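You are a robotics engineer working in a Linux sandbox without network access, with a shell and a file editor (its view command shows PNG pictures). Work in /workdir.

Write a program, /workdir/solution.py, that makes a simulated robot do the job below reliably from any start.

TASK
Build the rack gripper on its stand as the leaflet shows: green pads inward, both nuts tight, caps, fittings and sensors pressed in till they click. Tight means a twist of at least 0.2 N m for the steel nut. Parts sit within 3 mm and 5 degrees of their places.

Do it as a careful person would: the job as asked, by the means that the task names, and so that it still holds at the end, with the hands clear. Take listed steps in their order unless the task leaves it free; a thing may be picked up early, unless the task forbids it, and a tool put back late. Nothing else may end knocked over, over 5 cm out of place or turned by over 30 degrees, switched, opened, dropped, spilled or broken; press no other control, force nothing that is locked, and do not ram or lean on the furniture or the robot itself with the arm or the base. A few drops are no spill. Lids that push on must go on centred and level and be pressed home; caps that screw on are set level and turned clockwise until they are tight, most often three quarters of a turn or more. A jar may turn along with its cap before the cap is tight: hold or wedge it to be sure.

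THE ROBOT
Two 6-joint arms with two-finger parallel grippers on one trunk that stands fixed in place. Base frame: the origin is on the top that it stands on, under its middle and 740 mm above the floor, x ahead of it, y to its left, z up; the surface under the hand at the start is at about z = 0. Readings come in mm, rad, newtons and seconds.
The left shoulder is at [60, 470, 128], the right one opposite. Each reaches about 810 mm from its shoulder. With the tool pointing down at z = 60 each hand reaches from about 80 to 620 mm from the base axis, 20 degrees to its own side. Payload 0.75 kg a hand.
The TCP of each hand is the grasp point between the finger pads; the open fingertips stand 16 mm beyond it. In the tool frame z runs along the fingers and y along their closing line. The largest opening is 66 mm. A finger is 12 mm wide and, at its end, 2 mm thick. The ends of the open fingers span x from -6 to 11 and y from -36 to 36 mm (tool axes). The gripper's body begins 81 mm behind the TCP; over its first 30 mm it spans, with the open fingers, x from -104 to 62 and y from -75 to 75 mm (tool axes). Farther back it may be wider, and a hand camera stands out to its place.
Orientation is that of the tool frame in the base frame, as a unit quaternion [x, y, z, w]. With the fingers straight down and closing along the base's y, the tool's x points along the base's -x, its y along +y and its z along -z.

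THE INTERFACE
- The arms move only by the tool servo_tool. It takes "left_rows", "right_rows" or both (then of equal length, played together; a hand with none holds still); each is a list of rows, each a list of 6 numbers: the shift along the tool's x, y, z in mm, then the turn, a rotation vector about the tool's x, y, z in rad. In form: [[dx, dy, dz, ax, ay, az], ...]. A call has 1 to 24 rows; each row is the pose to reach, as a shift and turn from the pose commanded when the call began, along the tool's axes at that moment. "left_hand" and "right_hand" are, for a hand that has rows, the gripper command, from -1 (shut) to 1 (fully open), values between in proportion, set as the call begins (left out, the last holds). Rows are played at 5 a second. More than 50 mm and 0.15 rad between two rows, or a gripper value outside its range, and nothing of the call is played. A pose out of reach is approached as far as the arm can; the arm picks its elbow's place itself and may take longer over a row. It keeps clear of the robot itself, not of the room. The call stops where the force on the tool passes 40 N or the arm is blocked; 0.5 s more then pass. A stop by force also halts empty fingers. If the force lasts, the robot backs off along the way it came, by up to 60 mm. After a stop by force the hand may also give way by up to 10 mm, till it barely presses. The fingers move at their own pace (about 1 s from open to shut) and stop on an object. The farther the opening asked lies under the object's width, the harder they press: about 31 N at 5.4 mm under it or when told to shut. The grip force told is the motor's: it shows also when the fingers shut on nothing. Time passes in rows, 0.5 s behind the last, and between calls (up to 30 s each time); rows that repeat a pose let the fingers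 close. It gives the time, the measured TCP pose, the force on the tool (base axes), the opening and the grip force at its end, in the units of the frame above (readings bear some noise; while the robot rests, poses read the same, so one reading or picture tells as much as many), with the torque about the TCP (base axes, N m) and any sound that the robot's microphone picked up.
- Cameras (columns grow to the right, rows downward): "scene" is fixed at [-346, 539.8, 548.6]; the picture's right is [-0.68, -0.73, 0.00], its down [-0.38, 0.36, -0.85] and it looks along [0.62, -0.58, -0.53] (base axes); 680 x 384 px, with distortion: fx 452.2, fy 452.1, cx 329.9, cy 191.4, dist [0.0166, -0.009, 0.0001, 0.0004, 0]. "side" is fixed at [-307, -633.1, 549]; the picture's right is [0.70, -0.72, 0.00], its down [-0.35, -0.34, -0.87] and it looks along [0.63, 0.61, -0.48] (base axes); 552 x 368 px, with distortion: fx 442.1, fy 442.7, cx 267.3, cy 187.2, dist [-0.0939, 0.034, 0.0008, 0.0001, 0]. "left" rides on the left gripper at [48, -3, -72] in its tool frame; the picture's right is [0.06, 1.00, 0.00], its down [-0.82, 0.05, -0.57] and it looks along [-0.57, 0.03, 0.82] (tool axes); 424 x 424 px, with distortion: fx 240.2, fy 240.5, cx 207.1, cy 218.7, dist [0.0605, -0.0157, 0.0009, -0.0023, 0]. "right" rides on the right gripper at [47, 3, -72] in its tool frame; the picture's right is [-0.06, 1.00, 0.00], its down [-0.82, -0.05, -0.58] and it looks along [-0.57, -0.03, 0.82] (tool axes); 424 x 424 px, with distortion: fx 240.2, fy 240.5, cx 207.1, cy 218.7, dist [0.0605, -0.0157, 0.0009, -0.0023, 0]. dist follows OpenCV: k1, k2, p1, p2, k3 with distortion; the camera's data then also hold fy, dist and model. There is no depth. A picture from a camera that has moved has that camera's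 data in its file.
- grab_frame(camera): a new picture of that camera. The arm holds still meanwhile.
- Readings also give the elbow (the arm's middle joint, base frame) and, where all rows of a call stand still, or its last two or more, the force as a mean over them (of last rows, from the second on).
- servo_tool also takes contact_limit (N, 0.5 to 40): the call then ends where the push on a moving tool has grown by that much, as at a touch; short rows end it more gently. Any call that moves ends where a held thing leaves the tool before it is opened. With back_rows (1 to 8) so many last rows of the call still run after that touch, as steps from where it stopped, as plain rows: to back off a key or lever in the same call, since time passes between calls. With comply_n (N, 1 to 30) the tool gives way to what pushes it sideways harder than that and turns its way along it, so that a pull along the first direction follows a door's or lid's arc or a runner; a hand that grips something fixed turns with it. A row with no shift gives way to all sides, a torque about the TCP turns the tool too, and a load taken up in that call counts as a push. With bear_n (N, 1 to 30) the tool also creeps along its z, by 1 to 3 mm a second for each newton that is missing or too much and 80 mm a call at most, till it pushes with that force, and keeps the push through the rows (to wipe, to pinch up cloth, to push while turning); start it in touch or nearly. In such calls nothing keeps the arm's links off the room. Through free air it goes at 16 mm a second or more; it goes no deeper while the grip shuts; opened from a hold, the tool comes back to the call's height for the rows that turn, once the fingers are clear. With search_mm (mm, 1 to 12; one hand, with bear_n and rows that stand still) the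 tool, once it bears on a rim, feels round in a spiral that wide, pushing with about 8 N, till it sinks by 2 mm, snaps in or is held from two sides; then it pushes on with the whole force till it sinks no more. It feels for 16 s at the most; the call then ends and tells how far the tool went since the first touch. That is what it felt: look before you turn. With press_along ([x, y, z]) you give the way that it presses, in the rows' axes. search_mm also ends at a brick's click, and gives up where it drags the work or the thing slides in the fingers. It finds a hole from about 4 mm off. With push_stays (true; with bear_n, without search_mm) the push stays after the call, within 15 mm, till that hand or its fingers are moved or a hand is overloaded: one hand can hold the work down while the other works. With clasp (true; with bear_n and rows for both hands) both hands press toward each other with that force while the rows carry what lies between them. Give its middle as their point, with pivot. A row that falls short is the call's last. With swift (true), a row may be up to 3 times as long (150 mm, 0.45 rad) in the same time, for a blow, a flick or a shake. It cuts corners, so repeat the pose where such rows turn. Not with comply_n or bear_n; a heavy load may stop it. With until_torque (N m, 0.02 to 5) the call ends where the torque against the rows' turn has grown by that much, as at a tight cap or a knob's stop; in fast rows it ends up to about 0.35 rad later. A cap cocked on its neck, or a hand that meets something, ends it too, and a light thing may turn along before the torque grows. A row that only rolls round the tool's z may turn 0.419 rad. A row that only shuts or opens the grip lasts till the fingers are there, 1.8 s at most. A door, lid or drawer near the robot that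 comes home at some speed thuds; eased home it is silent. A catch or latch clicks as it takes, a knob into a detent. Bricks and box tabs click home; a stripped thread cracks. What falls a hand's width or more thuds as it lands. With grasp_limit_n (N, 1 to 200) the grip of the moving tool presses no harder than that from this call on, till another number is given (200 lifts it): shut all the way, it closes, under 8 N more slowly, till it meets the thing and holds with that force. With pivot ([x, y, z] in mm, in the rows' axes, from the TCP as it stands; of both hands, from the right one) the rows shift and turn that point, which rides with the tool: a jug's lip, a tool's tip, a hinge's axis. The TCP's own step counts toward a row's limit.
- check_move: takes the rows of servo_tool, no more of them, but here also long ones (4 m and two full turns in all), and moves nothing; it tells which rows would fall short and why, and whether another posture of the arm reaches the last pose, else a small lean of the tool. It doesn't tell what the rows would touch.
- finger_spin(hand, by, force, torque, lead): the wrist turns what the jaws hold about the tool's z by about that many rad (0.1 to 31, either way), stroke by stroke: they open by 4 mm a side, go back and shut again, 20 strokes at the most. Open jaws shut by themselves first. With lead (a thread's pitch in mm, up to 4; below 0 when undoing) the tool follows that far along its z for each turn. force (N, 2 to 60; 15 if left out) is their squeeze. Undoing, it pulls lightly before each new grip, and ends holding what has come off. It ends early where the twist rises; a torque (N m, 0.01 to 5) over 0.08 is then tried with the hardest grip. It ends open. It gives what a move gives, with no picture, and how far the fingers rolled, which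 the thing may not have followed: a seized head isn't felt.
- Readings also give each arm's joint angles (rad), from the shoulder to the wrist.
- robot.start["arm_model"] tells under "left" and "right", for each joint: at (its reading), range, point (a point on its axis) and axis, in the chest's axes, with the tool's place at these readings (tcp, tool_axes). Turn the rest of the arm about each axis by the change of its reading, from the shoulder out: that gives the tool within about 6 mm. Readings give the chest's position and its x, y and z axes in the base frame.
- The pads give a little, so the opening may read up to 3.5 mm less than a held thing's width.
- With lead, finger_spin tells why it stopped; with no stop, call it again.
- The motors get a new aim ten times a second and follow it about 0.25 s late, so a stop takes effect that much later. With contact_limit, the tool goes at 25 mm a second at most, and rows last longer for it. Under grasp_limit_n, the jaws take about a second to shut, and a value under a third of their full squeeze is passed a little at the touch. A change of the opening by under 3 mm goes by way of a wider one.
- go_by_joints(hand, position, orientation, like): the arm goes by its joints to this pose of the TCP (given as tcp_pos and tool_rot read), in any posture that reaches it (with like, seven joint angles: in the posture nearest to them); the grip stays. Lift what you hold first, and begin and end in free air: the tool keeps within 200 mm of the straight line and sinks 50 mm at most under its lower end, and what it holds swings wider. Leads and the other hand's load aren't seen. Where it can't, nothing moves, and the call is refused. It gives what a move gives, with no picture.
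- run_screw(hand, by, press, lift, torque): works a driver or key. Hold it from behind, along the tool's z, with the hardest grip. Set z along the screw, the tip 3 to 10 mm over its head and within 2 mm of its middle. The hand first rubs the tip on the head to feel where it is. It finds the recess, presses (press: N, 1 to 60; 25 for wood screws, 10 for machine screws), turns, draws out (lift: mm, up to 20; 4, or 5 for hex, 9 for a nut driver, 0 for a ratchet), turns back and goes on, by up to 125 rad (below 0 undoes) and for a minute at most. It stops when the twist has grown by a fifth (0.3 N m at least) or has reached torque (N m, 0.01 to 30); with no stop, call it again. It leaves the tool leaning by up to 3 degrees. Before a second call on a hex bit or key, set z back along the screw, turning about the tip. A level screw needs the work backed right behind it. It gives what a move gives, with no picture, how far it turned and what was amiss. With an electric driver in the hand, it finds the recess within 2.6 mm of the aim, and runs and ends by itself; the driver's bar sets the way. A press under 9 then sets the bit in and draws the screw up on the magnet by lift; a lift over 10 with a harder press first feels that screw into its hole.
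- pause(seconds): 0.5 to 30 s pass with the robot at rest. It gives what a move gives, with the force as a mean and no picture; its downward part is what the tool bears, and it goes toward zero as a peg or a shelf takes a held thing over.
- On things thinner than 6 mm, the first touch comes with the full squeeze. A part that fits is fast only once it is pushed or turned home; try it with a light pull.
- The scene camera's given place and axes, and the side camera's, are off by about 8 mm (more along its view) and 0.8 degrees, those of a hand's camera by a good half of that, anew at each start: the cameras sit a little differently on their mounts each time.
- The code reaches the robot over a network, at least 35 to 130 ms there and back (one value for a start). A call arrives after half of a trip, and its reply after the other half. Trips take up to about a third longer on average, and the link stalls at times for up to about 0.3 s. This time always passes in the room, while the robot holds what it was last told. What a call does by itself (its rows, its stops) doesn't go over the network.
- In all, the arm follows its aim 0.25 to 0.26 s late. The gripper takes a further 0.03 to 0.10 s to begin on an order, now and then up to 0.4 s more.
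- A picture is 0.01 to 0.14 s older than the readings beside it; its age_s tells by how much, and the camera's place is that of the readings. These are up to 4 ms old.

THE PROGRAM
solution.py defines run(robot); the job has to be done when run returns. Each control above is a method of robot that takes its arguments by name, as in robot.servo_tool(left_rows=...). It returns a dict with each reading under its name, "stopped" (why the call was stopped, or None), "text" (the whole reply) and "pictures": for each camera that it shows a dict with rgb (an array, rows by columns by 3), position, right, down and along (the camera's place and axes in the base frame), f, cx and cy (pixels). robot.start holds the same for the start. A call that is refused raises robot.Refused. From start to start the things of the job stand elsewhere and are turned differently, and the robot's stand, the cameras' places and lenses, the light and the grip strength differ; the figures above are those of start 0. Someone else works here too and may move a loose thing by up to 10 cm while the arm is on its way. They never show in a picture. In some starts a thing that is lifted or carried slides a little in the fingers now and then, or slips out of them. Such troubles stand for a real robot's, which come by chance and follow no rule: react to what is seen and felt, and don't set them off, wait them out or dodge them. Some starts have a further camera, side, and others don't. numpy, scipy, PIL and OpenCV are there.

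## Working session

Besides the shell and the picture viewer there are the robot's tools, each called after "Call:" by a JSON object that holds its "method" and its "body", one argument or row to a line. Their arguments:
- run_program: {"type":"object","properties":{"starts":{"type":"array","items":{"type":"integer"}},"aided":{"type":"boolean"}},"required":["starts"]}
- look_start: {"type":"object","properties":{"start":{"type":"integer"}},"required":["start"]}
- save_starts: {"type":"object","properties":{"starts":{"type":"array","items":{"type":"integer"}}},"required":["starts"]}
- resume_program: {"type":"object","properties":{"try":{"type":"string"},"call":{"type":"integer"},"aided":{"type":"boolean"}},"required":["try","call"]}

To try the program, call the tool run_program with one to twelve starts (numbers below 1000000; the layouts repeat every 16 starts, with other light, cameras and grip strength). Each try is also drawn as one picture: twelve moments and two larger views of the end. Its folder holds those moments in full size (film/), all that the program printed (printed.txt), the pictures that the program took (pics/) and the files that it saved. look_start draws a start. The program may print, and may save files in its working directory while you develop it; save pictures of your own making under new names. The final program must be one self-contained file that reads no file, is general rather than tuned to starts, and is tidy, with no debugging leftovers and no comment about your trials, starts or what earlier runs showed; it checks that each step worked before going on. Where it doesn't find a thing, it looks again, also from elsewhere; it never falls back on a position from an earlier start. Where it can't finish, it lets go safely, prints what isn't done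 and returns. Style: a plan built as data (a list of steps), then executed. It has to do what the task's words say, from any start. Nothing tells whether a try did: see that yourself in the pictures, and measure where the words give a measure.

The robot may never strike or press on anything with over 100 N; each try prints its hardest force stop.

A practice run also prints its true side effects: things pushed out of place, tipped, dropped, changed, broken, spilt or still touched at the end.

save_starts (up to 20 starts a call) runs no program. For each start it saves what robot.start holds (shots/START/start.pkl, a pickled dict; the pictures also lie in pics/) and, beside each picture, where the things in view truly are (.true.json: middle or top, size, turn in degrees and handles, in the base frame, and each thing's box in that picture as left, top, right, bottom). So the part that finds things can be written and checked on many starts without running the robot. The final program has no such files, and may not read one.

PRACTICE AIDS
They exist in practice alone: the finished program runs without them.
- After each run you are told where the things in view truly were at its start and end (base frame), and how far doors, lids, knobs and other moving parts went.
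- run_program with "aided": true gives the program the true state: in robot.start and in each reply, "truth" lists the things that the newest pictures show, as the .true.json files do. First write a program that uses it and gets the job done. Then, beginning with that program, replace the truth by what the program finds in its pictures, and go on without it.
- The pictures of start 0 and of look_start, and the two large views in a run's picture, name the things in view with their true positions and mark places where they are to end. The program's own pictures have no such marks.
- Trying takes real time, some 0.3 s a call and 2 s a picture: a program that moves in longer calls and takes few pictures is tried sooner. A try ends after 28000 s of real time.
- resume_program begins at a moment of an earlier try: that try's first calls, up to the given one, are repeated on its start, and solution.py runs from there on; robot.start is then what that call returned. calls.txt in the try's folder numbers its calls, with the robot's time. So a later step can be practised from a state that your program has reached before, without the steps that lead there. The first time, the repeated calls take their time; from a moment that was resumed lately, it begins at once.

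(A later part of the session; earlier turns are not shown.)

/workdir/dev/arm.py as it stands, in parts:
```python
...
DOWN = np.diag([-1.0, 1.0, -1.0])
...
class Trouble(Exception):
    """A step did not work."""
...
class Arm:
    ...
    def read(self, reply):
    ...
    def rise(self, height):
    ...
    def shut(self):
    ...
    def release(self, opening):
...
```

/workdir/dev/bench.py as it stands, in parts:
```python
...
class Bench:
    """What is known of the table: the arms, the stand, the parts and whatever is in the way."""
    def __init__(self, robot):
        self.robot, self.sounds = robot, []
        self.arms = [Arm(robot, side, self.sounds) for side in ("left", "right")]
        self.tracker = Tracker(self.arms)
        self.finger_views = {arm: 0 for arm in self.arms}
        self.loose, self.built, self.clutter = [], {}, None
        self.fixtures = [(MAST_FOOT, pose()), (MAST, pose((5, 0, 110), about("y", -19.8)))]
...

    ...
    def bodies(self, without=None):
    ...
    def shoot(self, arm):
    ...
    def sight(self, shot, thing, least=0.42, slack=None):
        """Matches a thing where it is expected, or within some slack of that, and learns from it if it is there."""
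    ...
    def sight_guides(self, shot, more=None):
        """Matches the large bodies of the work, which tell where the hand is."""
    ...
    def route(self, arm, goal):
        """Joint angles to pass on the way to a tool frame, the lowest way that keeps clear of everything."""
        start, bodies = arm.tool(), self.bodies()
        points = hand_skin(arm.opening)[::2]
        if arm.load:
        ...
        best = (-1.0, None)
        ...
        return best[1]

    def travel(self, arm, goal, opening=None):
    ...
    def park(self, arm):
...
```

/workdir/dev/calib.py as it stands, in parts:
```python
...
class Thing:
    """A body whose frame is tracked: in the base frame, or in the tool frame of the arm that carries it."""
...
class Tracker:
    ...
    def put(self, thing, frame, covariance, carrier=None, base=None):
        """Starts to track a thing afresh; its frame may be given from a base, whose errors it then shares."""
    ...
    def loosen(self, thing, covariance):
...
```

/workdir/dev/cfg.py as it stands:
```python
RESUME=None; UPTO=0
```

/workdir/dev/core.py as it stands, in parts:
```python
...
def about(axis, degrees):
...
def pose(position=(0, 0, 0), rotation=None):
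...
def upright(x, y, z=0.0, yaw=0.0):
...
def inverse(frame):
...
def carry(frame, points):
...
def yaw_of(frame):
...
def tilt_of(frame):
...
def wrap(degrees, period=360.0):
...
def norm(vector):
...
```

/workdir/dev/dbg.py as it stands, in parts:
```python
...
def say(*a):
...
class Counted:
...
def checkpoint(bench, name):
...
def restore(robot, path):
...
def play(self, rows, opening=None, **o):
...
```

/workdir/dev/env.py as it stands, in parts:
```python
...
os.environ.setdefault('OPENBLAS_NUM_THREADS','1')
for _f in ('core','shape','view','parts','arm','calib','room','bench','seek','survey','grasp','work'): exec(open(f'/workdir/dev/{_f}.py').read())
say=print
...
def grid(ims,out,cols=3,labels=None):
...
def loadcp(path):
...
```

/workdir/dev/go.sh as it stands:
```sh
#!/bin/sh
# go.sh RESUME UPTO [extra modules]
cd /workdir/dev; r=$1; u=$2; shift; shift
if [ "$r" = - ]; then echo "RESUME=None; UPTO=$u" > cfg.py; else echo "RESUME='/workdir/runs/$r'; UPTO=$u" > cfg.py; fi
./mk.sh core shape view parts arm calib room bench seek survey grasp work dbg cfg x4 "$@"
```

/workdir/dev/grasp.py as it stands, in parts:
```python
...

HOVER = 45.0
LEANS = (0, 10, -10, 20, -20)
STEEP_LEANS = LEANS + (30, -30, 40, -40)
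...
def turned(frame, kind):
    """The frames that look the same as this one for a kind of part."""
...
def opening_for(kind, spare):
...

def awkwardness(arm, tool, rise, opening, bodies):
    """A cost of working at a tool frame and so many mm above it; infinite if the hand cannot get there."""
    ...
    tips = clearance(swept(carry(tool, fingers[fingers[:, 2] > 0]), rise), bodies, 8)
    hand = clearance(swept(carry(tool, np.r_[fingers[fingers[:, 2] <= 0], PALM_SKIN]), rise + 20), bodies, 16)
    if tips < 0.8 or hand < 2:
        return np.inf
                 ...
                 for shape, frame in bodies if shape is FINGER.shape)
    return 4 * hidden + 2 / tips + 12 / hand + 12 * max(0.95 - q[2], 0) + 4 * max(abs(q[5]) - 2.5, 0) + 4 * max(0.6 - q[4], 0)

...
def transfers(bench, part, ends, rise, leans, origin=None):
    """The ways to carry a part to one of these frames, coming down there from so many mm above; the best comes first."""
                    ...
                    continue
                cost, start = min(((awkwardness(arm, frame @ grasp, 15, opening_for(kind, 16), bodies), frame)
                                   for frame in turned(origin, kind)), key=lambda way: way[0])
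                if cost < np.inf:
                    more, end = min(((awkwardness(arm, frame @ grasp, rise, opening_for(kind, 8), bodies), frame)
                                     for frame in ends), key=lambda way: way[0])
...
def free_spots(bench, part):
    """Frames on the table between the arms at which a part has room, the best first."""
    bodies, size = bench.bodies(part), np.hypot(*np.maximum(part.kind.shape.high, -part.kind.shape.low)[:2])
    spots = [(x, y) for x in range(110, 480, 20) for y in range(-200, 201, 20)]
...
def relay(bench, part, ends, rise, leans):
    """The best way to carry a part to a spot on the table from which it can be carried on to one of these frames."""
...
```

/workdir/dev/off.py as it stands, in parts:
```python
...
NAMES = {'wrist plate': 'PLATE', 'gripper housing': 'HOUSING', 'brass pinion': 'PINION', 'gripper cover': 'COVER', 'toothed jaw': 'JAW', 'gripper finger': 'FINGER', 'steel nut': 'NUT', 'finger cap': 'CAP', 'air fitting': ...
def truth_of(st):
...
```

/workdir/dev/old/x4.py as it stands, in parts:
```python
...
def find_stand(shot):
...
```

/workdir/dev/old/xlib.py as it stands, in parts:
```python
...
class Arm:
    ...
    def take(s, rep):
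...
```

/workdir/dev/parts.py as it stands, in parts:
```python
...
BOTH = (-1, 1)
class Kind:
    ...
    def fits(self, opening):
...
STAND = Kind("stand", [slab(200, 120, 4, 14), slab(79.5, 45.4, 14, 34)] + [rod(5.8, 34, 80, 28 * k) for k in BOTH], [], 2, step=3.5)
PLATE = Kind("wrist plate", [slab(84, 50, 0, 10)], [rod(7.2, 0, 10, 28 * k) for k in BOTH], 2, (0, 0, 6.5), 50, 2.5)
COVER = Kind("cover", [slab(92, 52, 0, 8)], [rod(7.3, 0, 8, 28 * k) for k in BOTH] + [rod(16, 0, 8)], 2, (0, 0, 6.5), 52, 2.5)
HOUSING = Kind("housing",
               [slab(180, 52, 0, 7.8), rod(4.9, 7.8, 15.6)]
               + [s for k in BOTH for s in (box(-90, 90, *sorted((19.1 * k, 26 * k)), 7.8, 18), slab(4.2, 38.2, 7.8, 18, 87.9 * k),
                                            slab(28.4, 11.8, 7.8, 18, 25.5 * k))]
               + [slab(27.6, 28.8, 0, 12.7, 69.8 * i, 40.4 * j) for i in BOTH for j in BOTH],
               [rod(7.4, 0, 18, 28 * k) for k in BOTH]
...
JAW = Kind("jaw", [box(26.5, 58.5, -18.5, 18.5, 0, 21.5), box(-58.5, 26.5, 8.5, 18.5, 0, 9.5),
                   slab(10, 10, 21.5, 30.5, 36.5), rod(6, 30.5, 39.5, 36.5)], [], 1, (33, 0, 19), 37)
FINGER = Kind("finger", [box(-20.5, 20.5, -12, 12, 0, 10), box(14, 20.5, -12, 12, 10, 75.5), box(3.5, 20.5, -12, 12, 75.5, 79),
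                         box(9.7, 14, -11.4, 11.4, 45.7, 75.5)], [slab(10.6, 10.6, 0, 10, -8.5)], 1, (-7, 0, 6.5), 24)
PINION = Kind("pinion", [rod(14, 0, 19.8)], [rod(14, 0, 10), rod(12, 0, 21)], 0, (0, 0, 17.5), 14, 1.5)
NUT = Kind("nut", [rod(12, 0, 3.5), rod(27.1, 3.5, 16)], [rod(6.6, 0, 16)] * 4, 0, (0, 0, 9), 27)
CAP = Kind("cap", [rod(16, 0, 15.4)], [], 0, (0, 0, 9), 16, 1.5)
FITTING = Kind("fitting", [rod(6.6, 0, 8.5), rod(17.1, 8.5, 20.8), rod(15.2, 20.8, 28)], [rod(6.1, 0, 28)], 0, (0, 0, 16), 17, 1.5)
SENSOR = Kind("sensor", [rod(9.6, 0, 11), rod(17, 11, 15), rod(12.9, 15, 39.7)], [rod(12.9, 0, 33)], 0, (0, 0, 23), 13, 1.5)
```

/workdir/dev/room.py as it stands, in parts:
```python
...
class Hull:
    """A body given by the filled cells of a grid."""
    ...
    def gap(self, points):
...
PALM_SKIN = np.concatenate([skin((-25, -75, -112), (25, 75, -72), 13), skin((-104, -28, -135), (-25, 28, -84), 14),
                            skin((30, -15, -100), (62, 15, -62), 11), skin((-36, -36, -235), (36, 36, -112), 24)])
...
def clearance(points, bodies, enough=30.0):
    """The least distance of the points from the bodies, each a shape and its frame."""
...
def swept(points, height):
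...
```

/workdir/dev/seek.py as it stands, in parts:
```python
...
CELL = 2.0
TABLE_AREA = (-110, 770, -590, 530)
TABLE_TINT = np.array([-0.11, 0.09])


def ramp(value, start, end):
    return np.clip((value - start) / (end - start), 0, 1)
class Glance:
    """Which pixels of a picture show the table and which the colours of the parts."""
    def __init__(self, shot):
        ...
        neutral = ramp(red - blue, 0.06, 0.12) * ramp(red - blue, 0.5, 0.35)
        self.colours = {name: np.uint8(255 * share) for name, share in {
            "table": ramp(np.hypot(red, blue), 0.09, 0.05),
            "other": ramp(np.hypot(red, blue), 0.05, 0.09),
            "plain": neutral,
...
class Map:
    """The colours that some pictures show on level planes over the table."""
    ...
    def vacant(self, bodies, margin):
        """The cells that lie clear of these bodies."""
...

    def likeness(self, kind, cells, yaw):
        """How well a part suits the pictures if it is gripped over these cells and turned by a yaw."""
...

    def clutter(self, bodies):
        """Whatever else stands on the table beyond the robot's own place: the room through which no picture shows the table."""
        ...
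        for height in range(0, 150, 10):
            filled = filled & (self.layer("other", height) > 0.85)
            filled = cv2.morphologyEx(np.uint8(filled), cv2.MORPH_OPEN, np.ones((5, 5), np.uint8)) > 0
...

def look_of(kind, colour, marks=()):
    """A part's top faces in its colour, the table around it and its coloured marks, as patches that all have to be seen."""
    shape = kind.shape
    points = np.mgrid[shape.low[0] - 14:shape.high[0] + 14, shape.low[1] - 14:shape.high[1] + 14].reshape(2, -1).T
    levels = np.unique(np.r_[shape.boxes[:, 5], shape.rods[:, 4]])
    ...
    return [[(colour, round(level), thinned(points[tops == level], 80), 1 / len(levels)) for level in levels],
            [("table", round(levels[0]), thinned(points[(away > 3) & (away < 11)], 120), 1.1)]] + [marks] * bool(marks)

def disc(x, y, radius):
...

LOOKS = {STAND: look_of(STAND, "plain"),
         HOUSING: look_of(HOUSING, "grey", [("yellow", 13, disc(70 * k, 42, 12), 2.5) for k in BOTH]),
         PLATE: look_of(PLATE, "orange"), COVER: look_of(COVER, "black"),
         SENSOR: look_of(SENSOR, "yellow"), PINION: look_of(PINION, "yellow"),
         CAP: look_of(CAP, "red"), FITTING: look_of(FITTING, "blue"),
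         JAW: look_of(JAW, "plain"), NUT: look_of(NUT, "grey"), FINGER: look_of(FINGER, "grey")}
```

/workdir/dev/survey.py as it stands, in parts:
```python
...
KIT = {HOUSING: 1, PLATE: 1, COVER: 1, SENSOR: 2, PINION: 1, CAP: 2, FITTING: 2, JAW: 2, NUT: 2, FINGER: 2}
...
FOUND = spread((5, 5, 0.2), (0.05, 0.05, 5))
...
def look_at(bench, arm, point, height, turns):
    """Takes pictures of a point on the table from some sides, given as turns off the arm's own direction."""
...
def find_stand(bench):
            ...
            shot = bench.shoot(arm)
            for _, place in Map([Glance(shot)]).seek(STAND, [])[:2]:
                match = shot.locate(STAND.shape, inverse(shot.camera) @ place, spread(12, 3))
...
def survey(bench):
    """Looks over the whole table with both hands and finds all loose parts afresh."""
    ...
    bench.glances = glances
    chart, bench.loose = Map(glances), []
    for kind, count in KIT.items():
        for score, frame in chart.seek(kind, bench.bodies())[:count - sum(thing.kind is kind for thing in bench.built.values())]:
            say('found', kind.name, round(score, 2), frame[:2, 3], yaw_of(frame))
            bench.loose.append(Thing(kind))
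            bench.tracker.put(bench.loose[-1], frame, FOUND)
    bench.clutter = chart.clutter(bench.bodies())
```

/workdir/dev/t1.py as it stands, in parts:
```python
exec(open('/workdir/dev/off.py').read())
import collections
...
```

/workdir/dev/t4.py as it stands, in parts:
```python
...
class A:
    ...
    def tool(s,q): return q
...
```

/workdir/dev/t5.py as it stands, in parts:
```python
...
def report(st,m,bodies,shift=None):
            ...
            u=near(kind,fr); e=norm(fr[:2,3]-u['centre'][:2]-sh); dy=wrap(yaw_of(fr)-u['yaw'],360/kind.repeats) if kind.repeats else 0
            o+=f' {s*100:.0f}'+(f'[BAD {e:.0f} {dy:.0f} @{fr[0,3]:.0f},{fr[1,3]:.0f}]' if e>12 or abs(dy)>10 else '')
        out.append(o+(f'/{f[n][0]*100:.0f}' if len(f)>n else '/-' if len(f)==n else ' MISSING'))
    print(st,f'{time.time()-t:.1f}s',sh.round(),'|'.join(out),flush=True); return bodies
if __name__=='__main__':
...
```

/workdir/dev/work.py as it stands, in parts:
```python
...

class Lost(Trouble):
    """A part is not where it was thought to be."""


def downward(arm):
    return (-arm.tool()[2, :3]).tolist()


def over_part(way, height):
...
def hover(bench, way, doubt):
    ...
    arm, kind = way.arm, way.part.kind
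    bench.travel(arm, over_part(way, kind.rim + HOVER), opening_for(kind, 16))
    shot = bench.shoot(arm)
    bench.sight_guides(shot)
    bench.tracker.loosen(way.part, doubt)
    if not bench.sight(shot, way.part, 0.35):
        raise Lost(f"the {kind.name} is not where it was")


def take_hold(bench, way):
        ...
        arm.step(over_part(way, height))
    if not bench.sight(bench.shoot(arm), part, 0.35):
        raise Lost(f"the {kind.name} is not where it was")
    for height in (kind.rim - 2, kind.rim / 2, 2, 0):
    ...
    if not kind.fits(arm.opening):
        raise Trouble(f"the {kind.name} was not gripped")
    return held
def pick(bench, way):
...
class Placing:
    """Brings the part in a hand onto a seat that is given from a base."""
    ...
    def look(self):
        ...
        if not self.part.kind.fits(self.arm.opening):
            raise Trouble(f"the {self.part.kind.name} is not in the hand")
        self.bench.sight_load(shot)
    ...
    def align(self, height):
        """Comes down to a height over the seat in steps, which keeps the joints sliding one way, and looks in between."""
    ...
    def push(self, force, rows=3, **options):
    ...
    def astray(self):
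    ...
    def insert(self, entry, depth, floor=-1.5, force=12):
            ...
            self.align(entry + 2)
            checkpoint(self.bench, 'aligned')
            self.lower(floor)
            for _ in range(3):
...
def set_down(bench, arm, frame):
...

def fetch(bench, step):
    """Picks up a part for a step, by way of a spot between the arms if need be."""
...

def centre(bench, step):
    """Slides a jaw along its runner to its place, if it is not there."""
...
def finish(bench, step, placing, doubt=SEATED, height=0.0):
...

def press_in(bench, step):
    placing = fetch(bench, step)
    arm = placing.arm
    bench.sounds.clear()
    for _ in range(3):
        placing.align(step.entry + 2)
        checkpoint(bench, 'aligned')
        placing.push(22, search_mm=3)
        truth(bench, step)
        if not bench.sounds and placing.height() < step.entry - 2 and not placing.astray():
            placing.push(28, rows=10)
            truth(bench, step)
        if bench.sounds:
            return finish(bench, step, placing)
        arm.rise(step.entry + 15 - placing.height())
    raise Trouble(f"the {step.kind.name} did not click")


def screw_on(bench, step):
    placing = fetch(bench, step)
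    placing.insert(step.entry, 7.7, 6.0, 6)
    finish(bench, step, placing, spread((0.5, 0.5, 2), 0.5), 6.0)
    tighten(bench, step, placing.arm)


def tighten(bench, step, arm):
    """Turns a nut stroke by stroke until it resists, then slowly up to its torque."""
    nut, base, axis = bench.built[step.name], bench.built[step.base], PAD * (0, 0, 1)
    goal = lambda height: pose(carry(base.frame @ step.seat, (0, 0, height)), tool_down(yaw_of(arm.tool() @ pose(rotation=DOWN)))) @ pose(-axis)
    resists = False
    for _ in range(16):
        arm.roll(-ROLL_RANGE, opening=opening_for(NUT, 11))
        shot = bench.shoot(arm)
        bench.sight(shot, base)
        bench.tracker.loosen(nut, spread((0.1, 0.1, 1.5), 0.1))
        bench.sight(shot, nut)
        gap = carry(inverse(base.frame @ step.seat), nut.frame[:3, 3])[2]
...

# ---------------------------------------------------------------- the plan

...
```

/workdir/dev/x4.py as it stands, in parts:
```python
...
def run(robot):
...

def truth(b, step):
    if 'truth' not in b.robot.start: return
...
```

View /workdir/v/o.png

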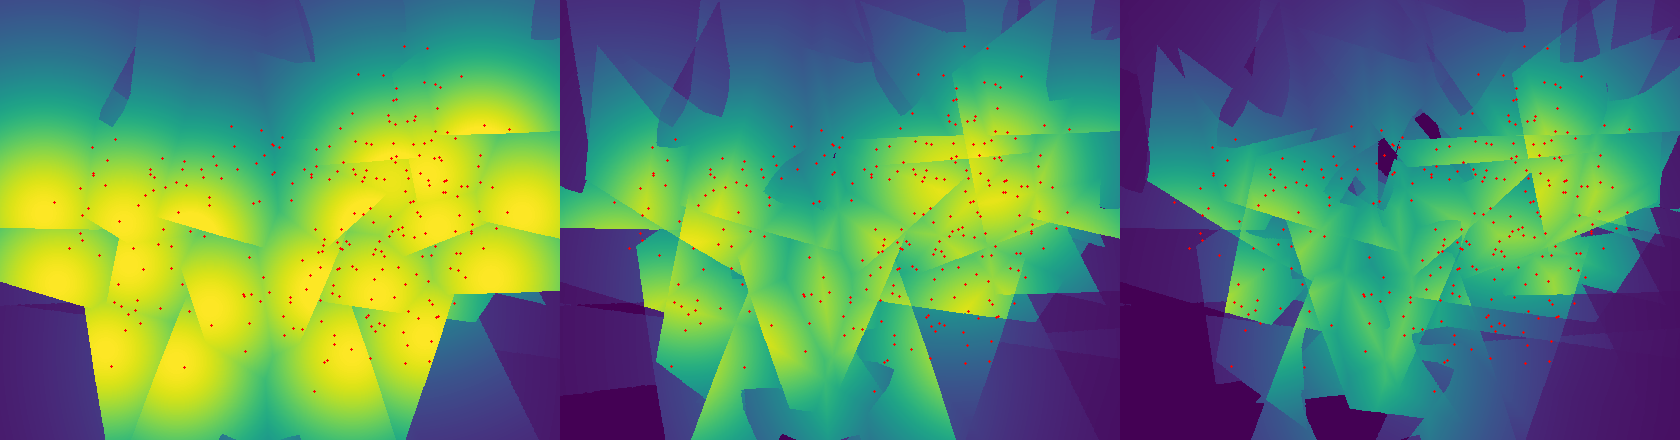

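```bash
cd /workdir/dev; python3 - <<'E'
s=open('seek.py').read()
a=s.index('    def likeness'); b=s.index('    def clutter')
s=s[:a]+'''    def likeness(self, kind, cells, yaw, floor=None):
        """How well a part suits the pictures if it is gripped over these cells, turned by a yaw, and stands on a flat part or not."""
        result, lift = 1.0, round(floor.height) if floor else 0
        for patches in LOOKS[kind]:
            score = 0
            for colour, height, points, weight in patches:
                layer = self.layer(colour, height + lift)
                if floor and colour == "table":
                    layer = layer + self.layer(COLOURS[floor], height + lift)
                steps = np.round((points - kind.pinch[:2]) @ about("z", yaw)[:2, :2].T / CELL).astype(int) @ (1, self.size[0])
                score = score + weight * layer.take(cells[:, None] + steps, mode="clip").mean(1)
            result = result * np.minimum(score, 1)
        return result

    def seek(self, kind, wanted, floor=None):
        """The frames at which a part of a kind may stand in the wanted cells, each with its score, the best first."""
        height, lift = LOOKS[kind][0][0][1], round(floor.height) if floor else 0
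        wanted = wanted & (cv2.blur(self.layer(COLOURS[kind], height + lift), (9, 9)) > 0.15)
        if not floor:
            wanted &= cv2.blur(self.layer("table", height), (int(1.5 * kind.shape.high[1]) + 15,) * 2) > 0.15
        if kind.repeats:
            wanted[1::2] = wanted[:, 1::2] = False
        cells, yaws = np.flatnonzero(wanted), np.arange(0, 360 / kind.repeats, 6) if kind.repeats else [0]
        scores = np.array([self.likeness(kind, cells, yaw, floor) for yaw in yaws])
        best, places, found = scores.max(0), np.c_[self.x.take(cells), self.y.take(cells)], []
        while len(found) < 4 and best.max(initial=0) > 0.25:
            at = best.argmax()
            frame = upright(*places[at], lift, yaws[scores[:, at].argmax()]) @ pose(-kind.pinch * (1, 1, 0))
            found.append((float(best[at]), frame))
            best[kind.shape.gap(carry(inverse(frame), np.c_[places, np.full(len(places), lift + 2)])) < 12] = 0
        return found

'''+s[b:]
s=s.replace('''def look_of(kind, colour, marks=()):''','''def look_of(kind, marks=()):''').replace('''    shape = kind.shape
    points = np.mgrid''','''    shape, colour = kind.shape, COLOURS[kind]
    points = np.mgrid''')
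s=s[:s.index('LOOKS = {STAND')]+'''LOOKS = {kind: look_of(kind) for kind in COLOURS}
LOOKS[HOUSING].append([("yellow", 13, disc(70 * k, 42, 12), 2.5) for k in BOTH])
'''
s=s.replace('def look_of(kind, marks=()):','def look_of(kind):').replace(' + [marks] * bool(marks)','').replace("in its colour, the table around it and its coloured marks, as","in its colour and the table around it, as groups of")
s=s.replace('''TABLE_TINT = np.array([-0.11, 0.09])
''','''TABLE_TINT = np.array([-0.11, 0.09])
COLOURS = {STAND: "plain", HOUSING: "grey", PLATE: "orange", COVER: "black", SENSOR: "yellow", PINION: "yellow",
           CAP: "red", FITTING: "blue", JAW: "plain", NUT: "grey", FINGER: "grey"}
''')
open('seek.py','w').write(s)
s=open('survey.py').read()
s=s.replace("Map([Glance(shot)]).seek(STAND, [])[:2]","Map([Glance(shot)]).seek(STAND, True)[:2]")
s=s[:s.index("    chart, bench.loose = Map")]+'''    chart, bench.loose = Map(glances), []
    for kind, count in KIT.items():
        for score, frame in candidates(bench, chart, kind)[:count - sum(thing.kind is kind for thing in bench.built.values())]:
            say('found', kind.name, round(score, 2), frame[:3, 3], yaw_of(frame))
            bench.loose.append(Thing(kind))
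            bench.tracker.put(bench.loose[-1], frame, FOUND)
    bench.clutter = chart.clutter(bench.bodies())


def candidates(bench, chart, kind, without=None):
    """Where a part may stand that is not known yet: on the table or, if it is small, on a flat part."""
    found = chart.seek(kind, chart.vacant(bench.bodies(without), 6))
    for flat in bench.loose:
        if flat.kind in (PLATE, COVER) and not kind.repeats:
            found += chart.seek(kind, ~chart.vacant([(flat.kind.shape, flat.frame)], 1), flat.kind)
    return sorted(found, key=lambda candidate: -candidate[0])


def find_again(bench, arm, part):
    """Looks around the place where a part was, then over the whole table."""
    chart = Map(look_at(bench, arm, part.frame[:3, 3], 270, (-100, -35, 35, 100)))
    for score, frame in candidates(bench, chart, part.kind, part):
        say('again', part.kind.name, round(score, 2), frame[:3, 3], yaw_of(frame))
        if score > 0.5 and norm(frame[:3, 3] - part.frame[:3, 3]) < 150:
            return bench.tracker.put(part, frame, FOUND)
    survey(bench)
'''
open('survey.py','w').write(s)
E
cat > t9.py <<'E'
exec(open('/workdir/dev/off.py').read())
def report(run,show=False):
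    b=loadcp(sorted(glob.glob(f'/workdir/runs/{run}/cp_*.pkl'),key=lambda p:int(p.split('_')[-1][:-4]))[0][14:]); m=Map(b.glances); st=int(run.split('start')[1]); b.loose=[]
    T=truth_of(st); t=time.time(); res=[]
    for kind,n in KIT.items():
        f=candidates(b,m,kind); res.append((kind,n,f))
        for _,fr in f[:n]: b.loose.append(Thing(kind)); b.loose[-1].frame=fr
    near=lambda kind,fr: min([u for u in T if globals()[NAMES[u['name']]] is kind],key=lambda u:norm(fr[:2,3]-u['centre'][:2]))
    sh=np.median([fr[:2,3]-near(k,fr)['centre'][:2] for k,n,f in res for _,fr in f[:n]],0); out=[]
    for kind,n,f in res:
        o=kind.name[:3]
        for s,fr in f[:n]:
            u=near(kind,fr); e=norm(fr[:2,3]-u['centre'][:2]-sh); dy=wrap(yaw_of(fr)-u['yaw'],360/kind.repeats) if kind.repeats else 0
            o+=f' {s*100:.0f}'+'^'*int(fr[2,3]>0)+(f'[BAD {e:.0f} {dy:.0f} @{fr[0,3]:.0f},{fr[1,3]:.0f}]' if e>12 or abs(dy)>10 else '')
        out.append(o+(f'/{f[n][0]*100:.0f}' if len(f)>n else '/-' if len(f)==n else ' MISSING'))
    print(st,f'{time.time()-t:.1f}s',sh.round(),'|'.join(out),flush=True); H=m.clutter(b.bodies())
    hull=cv2.resize(cv2.applyColorMap(np.uint8((H.gaps==0).sum(2)*17),cv2.COLORMAP_JET)[::-1,::-1],None,fx=3,fy=3,interpolation=0)
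    if show: grid([cv2.cvtColor(np.uint8(255*m.layer(c,h)).T[::-1,::-1].copy(),cv2.COLOR_GRAY2BGR) for c,h in [('table',0),('plain',10)]]+[hull],'/workdir/v/o.png',3)
for r in sys.argv[1:]: report(r,len(sys.argv)==2)
E
python3 t9.py 025_start109
```

```text
109 11.0s [ 2. -1.] hou 80/-|wri 85/-|cov 88/57|sen 96 94/33|pin 79/-|cap 87 86/-|fit 98^ 86/-|jaw 82 82/58|nut 95 94/63|fin 81 72/64
```

View /workdir/v/o.png

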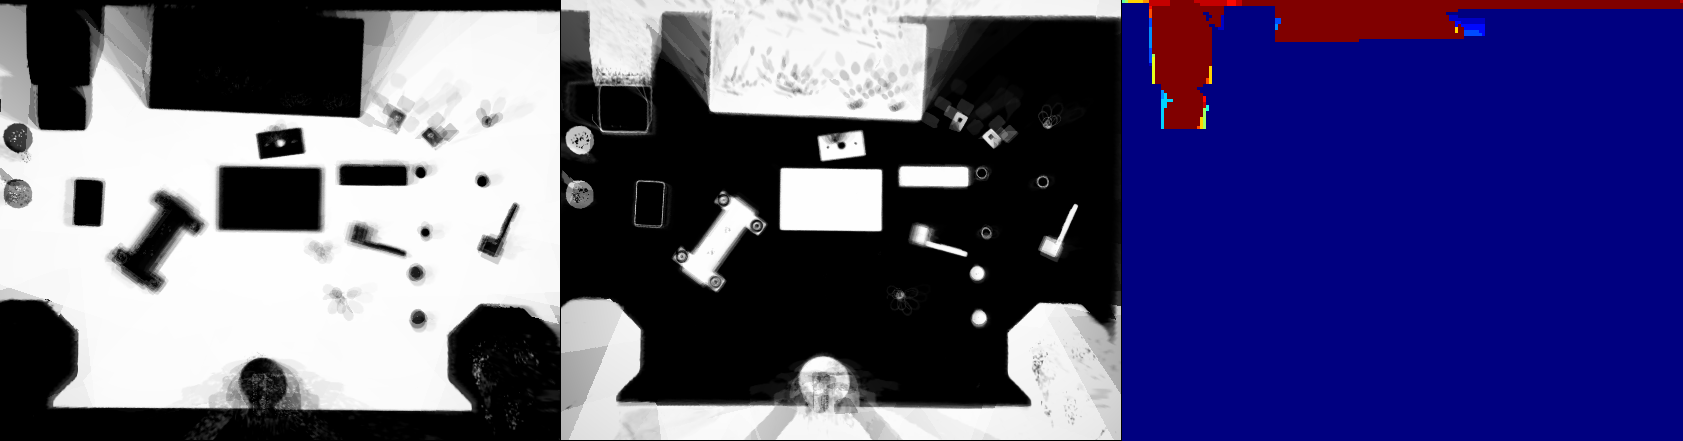

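```bash
cd /workdir/dev; python3 - <<'E'
s=open('seek.py').read()
s=s.replace('''        self.colours = {name''','''        other = np.maximum(ramp(np.hypot(red, blue), 0.05, 0.09), ramp(bright, -0.7, -0.95))
        self.colours = {name''')
s=s.replace('''            "table": ramp(np.hypot(red, blue), 0.09, 0.05),
''','''            "table": 1 - other,
''').replace('''"other": ramp(np.hypot(red, blue), 0.05, 0.09),''','''"other": other,''')
s=s.replace('self.layer("other", height) > 0.85','self.layer("other", height) > 0.8')
open('seek.py','w').write(s)

s=open('grasp.py').read()
s=s.replace('''def awkwardness(arm, tool, rise, opening, bodies):''','''def awkwardness(arm, tool, rise, opening, bodies, clutter):''')
s=s.replace('''    hand = clearance(swept(carry(tool, np.r_[fingers[fingers[:, 2] <= 0], PALM_SKIN]), rise + 20), bodies, 16)
''','''    cloud = swept(carry(tool, np.r_[fingers[fingers[:, 2] <= 0], PALM_SKIN]), rise + 20)
    hand = clearance(cloud, bodies, 16)
''')
s=s.replace('''    return 4 * hidden + 2 / tips + 12 / hand + 12 * max(0.95 - q[2], 0) + 4 * max(abs(q[5]) - 2.5, 0) + 4 * max(0.6 - q[4], 0)''',
'''    crowding = 2 / tips + 12 / hand + 0.3 * max(20 - clutter.gap(cloud).min(), 0)
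    return 4 * hidden + crowding + 12 * max(0.95 - q[2], 0) + 4 * max(abs(q[5]) - 2.5, 0) + 4 * max(0.6 - q[4], 0)''')
s=s.replace("opening_for(kind, 16), bodies), frame)","opening_for(kind, 16), bodies, bench.clutter), frame)").replace("opening_for(kind, 8), bodies), frame)","opening_for(kind, 8), bodies, bench.clutter), frame)")
s=s.replace('''    bodies, size = bench.bodies(part), np''','''    bodies, size = bench.bodies(part) + [(bench.clutter, pose())], np''')
s=s.replace("HOVER = 45.0\n","")
open('grasp.py','w').write(s)

s=open('bench.py').read()
s=s.replace('''        start, bodies = arm.tool(), self.bodies()
''','''        start, bodies = arm.tool(), self.bodies() + [(self.clutter, pose())]
''')
s=s.replace("self.loose, self.built, self.clutter = [], {}, None","self.loose, self.built = [], {}\n        self.clutter = Hull(np.zeros((1, 1, 1), bool), (0, 0, 0), (1, 1, 1))")
open('bench.py','w').write(s)

s=open('work.py').read()
s=s.replace('''class Lost(Trouble):
    """A part is not where it was thought to be."""
''','''class Lost(Trouble):
    """A part is not where it was thought to be."""

    def __init__(self, arm, part):
        super().__init__(f"the {part.kind.name} is not where it was")
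        self.arm, self.part = arm, part
''')
s=s.replace('''    bench.travel(arm, over_part(way, kind.rim + HOVER), opening_for(kind, 16))
    shot = bench.shoot(arm)
    bench.sight_guides(shot)
    bench.tracker.loosen(way.part, doubt)
    if not bench.sight(shot, way.part, 0.35):
        raise Lost(f"the {kind.name} is not where it was")
''','''    bench.travel(arm, over_part(way, 80), opening_for(kind, 16))
    shot = bench.shoot(arm)
    bench.sight_guides(shot)
    bench.tracker.loosen(way.part, doubt)
    if not bench.sight(shot, way.part, 0.35):
        raise Lost(arm, way.part)
    say('   likeness', kind.name, Map([Glance(shot)]).suits(way.part))
    for other in bench.loose:
        if other is not way.part and norm(other.frame[:2, 3] - way.part.frame[:2, 3]) < 90:
            bench.sight(shot, other, 0.5)
''')
s=s.replace('''raise Lost(f"the {kind.name} is not where it was")''','raise Lost(arm, part)')
s=s.replace('''    bench.sight(bench.shoot(arm), part, 0.35)
    held =''','''    if not bench.sight(bench.shoot(arm), part, 0.25):
        raise Lost(arm, part)
    held =''')
s=s.replace('''        raise Trouble(f"the {kind.name} was not gripped")''','''        arm.release(opening_for(kind, 16))
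        raise Lost(arm, part)''')
s=s.replace('''                raise Trouble(f"the {self.part.kind.name} is not in the hand")''','XX')
s=s.replace('''            raise Trouble(f"the {self.part.kind.name} is not in the hand")''','''            raise Trouble(f"the {self.part.kind.name} slipped out of the hand")''')
a=s.index('def fetch'); b=s.index('def centre')
s=s[:a]+'''def put_aside(bench, part):
    ways = [way for spot in free_spots(bench, part)[:4] for way in transfers(bench, part, turned(spot, part.kind), 15, STEEP_LEANS)]
    if not ways:
        raise Trouble(f"no way was found to move the {part.kind.name} aside")
    way = min(ways, key=lambda way: way.cost)
    pick(bench, way)
    set_down(bench, way.arm, way.end)


def neighbours(bench, part, within):
    """The smaller loose parts that stand on a part or this near to it, the nearest first."""
    gaps = {other: clearance(carry(other.frame, other.kind.shape.points), [(part.kind.shape, part.frame)], within)
            for other in bench.loose if other is not part and other.kind.width <= part.kind.width}
    return sorted((other for other, gap in gaps.items() if gap < within), key=gaps.get)


def fetch(bench, step):
    """Picks up a part for a step, by way of a spot between the arms if need be; what is in its way is put aside first."""
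    base, leans = bench.built[step.base], (0,) if step.kind is NUT else LEANS
    parts = [part for part in bench.loose if part.kind is step.kind]
    if not parts:
        raise Trouble(f"no {step.kind.name} was found")
    for _ in range(5):
        ends = turned(base.frame @ step.seat, step.kind)
        ways = [way for part in parts for way in transfers(bench, part, ends, step.entry + 8, leans)]
        relays = [] if any(way.cost < 7 for way in ways) else [relay(bench, part, ends, step.entry + 8, leans) for part in parts]
        way = min(ways + [way for way in relays if way], key=lambda way: way.cost, default=None)
        in_the_way = neighbours(bench, way.part, 9) if way else neighbours(bench, parts[0], 60)
        if in_the_way:
            put_aside(bench, in_the_way[0])
            continue
        if way is None:
            break
        direct = way in ways
        say('way', direct, way.arm.side, way.cost, 'lean', tilt_of(way.grasp @ pose(rotation=DOWN)), 'yaw', yaw_of(way.end @ way.grasp @ pose(rotation=DOWN)), way.part.frame[:3, 3], way.end[:3, 3])
        seat = inverse(base.frame) @ way.end
        pick(bench, way)
        if direct:
            return Placing(bench, way.arm, base, seat)
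        set_down(bench, way.arm, way.end)
    raise Trouble(f"no way was found to carry the {step.kind.name}")


'''+s[b:]
a=s.index('def press_in'); b=s.index('def screw_on')
s=s[:a]+'''def press_in(bench, step):
    placing = fetch(bench, step)
    arm = placing.arm
    bench.sounds.clear()
    for _ in range(3):
        placing.align(step.entry + 2)
        placing.push(22, search_mm=3)
        if not bench.sounds and placing.height() < step.entry - 2 and not placing.astray():
            placing.push(28, rows=10)
        if bench.sounds:
            finish(bench, step, placing)
            return press_home(bench, step, placing)
        arm.rise(step.entry + 15 - placing.height())
    raise Trouble(f"the {step.kind.name} did not click")


def press_home(bench, step, placing):
    """Presses on a part with the shut fingertips for as long as its catch has let go again."""
    arm, part = placing.arm, placing.part
    for force in (22, 26, 30, None):
        if bench.sounds[-1] != "pop":
            return
        if force is None:
            raise Trouble(f"the {step.kind.name} did not stay clicked")
        opening, tips = arm.opening, np.array([4.5, 0, 16])
        goal = lambda height: pose(carry(part.frame, (0, 0, part.kind.height + height)), arm.tool()[:3, :3]) @ pose(-tips)
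        arm.step(goal(25), tips)
        arm.shut()
        for height in (16, 10, 6, 4):
            arm.step(goal(height), tips)
        arm.play([arm.aim] * 12, bear_n=force, press_along=downward(arm))
        arm.rise(40)
        arm.release(opening)


'''+s[b:]
s=s.replace("            checkpoint(self.bench, 'aligned')\n","")
s=s[:s.index('# ---------------------------------------------------------------- the plan')].rstrip()+'\n'
open('work.py','w').write(s)

s=open('seek.py').read()
s=s.replace('''    def seek(self''','''    def suits(self, part):
        column, row = np.round((carry(part.frame, part.kind.pinch)[:2] - self.corner) / CELL).astype(int)
        return self.likeness(part.kind, np.array([row * self.size[0] + column]), yaw_of(part.frame))[0]

    def seek(self''')
open('seek.py','w').write(s)
E
cat > plan.py <<'E'


# ---------------------------------------------------------------- the plan

class Step:
    """An action on a part whose seat is given from a base and which starts to enter that seat so many mm above it."""

    def __init__(self, action, name, kind, base, seat, entry=0.0):
        self.action, self.name, self.kind, self.base, self.seat, self.entry = action, name, kind, base, seat, entry

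    def __str__(self):
        return f"{self.action.__name__.replace('_', ' ')} the {self.name}"


def both(action, kind, base, seat, entry=0.0):
    return [Step(action, f"{end} {kind.name}", kind, base.format(end), seat(k), entry) for end, k in (("left", -1), ("right", 1))]


def jaw_seat(k):
    return upright(23.5 * k, 0, 8, 90 - 90 * k)


PLAN = [Step(mount, "wrist plate", PLATE, "stand", upright(0, 0, 34), 46),
        Step(mount, "housing", HOUSING, "stand", upright(0, 0, 44, 180), 36),
        Step(mount, "pinion", PINION, "housing", upright(0, 0, 8), 8),
        *both(mount, JAW, "housing", jaw_seat, 10),
        *both(centre, JAW, "housing", jaw_seat),
        Step(mount, "cover", COVER, "stand", upright(0, 0, 62), 18),
        *both(screw_on, NUT, "stand", lambda k: upright(-28 * k, 0, 70), 10),
        *both(mount, FINGER, "{} jaw", lambda k: upright(45, 0, 21.5), 19.5),
        *both(press_in, CAP, "{} finger", lambda k: upright(-8.5, 0, 10), 9.5),
        *both(centre, JAW, "housing", jaw_seat),
        *both(press_in, FITTING, "housing", lambda k: upright(70 * k, -42, 4), 8.5),
        *both(press_in, SENSOR, "housing", lambda k: upright(70 * k, 42, 2), 11)]


def empty_hands(bench):
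    """Sets down whatever a hand still holds; tells whether there was such a thing."""
    for arm in bench.arms:
        part = arm.load
        if part and part.kind.fits(arm.opening):
            held = inverse(part.frame)
            ends = [end for spot in free_spots(bench, part) for end in turned(spot, part.kind)]
            end = min(ends, key=lambda end: awkwardness(arm, end @ held, 15, opening_for(part.kind, 8), bench.bodies(), bench.clutter))
            set_down(bench, arm, end)
            return True
        if part:
            bench.loose.remove(part)
            arm.load = None
    return False


def attempt(bench, step):
    """Carries out a step, and after a trouble looks for the part again and repeats the step."""
    for tries_left in range(5, -1, -1):
        try:
            return step.action(bench, step)
        except Trouble as trouble:
            say('TROUBLE', trouble); checkpoint(bench, 'trouble')
            if not tries_left:
                raise
            if isinstance(trouble, Lost) and trouble.part in bench.loose:
                find_again(bench, trouble.arm, trouble.part)
            elif not empty_hands(bench) and step.name not in bench.built:
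                survey(bench)


def run(robot):
    robot = Counted(robot)
    bench = restore(robot, RESUME) if RESUME else Bench(robot)
    if not RESUME:
        find_stand(bench); survey(bench); bench.done = 0; checkpoint(bench, 'survey'); del bench.glances
    for step in PLAN[bench.done:UPTO]:
        say('#####', step)
        try: attempt(bench, step)
        except Trouble as t: print('FAILED', step, t); break
        bench.done += 1; truth(bench, step); bench.glances = None; checkpoint(bench, str(step))
    for arm in bench.arms: bench.park(arm)
E
python3 - <<'E'
s=open('/workdir/dev/x4.py').read()
open('/workdir/dev/x4.py','w').write(s[s.index('def truth'):])
E
sed -i 's/work dbg cfg x4/work plan dbg cfg x4/' go.sh; sed -i "s/'grasp','work')/'grasp','work','plan')/" env.py; ./go.sh - 30; python3 t9.py 025_start109 025_start109 | head -1
```

```text
1702 /workdir/solution.py
109 11.9s [ 2. -1.] hou 80/-|wri 85/-|cov 88/57|sen 96 94/33|pin 79/-|cap 87 86/-|fit 98^ 86/-|jaw 82 82/58|nut 95 94/63|fin 81 72/64
Traceback (most recent call last):
  File "/workdir/dev/t9.py", line 19, in <module>
    for r in sys.argv[1:]: report(r,len(sys.argv)==2)
                           ~~~~~~^^^^^^^^^^^^^^^^^^^^
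  File "/workdir/dev/t9.py", line 16, in report
    print(st,f'{time.time()-t:.1f}s',sh.round(),'|'.join(out),flush=True); H=m.clutter(b.bodies())
    ~~~~~^^^^^^^^^^^^^^^^^^^^^^^^^^^^^^^^^^^^^^^^^^^^^^^^^^^^^^^^^^^^^^^^
BrokenPipeError: [Errno 32] Broken pipe
Exception ignored on flushing sys.stdout:
BrokenPipeError: [Errno 32] Broken pipe
```

Call:
{"method": "run_program", "body": {
  "starts": [109],
  "aided": true
}}

```text
start 109: the program ran to its end; ended at 2579 s after 1748 calls; force stops 0; side effects: none; picture: runs/026_start109/film.png
truly, at the start (base frame, mm): wrist plate middle [353.0, 353.0, 5.0], turned 177.0 degrees; gripper housing middle [280.0, 212.0, 9.0], turned 144.0 degrees; brass pinion middle [302.0, -321.0, 11.0], turned -62.0 degrees; gripper cover middle [475.0, -30.0, 4.0], turned -82.0 degrees; toothed jaw middle [313.0, -464.0, 21.0], turned 156.0 degrees; gripper finger middle [488.0, -334.0, 40.0], turned -136.0 degrees; toothed jaw middle [286.0, -230.0, 21.0], turned 75.0 degrees; gripper finger middle [520.0, -262.0, 40.0], turned 151.0 degrees; steel nut middle [133.0, -308.0, 8.0], turned -53.0 degrees; finger cap middle [422.0, -311.0, 8.0], turned 22.0 degrees; air fitting middle [478.0, -17.0, 22.0], turned 103.0 degrees; jaw sensor middle [518.0, -440.0, 20.0], turned 161.0 degrees; steel nut middle [220.0, -304.0, 8.0], turned -78.0 degrees; finger cap middle [405.0, -432.0, 8.0], turned 106.0 degrees; air fitting middle [264.0, -108.0, 14.0], turned 112.0 degrees; jaw sensor middle [177.0, -150.0, 20.0], turned 17.0 degrees
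truly, at the end (base frame, mm): wrist plate middle [365.0, -9.0, 39.0], turned -89.0 degrees; gripper housing middle [365.0, -10.0, 53.0], turned -90.0 degrees; brass pinion middle [365.0, -10.0, 62.0], turned -156.0 degrees; gripper cover middle [365.0, -9.0, 66.0], turned -90.0 degrees; toothed jaw middle [364.0, -37.0, 72.0], turned -90.0 degrees; gripper finger middle [364.0, -82.0, 113.0], turned -92.0 degrees; toothed jaw middle [365.0, 13.0, 72.0], turned 90.0 degrees; gripper finger middle [365.0, 58.0, 113.0], turned 90.0 degrees; steel nut middle [365.0, 19.0, 78.0], turned -119.0 degrees; finger cap middle [364.0, -74.0, 92.0], turned -69.0 degrees; air fitting middle [144.0, 30.0, 9.0], turned 144.0 degrees; jaw sensor middle [518.0, -440.0, 20.0], turned 161.0 degrees; steel nut middle [365.0, -37.0, 78.0], turned -178.0 degrees; finger cap middle [365.0, 49.0, 92.0], turned 151.0 degrees; air fitting middle [323.0, 61.0, 62.0], turned 157.0 degrees; jaw sensor middle [177.0, -150.0, 20.0], turned 17.0 degrees
FAILED press in the right fitting no fitting was found
```

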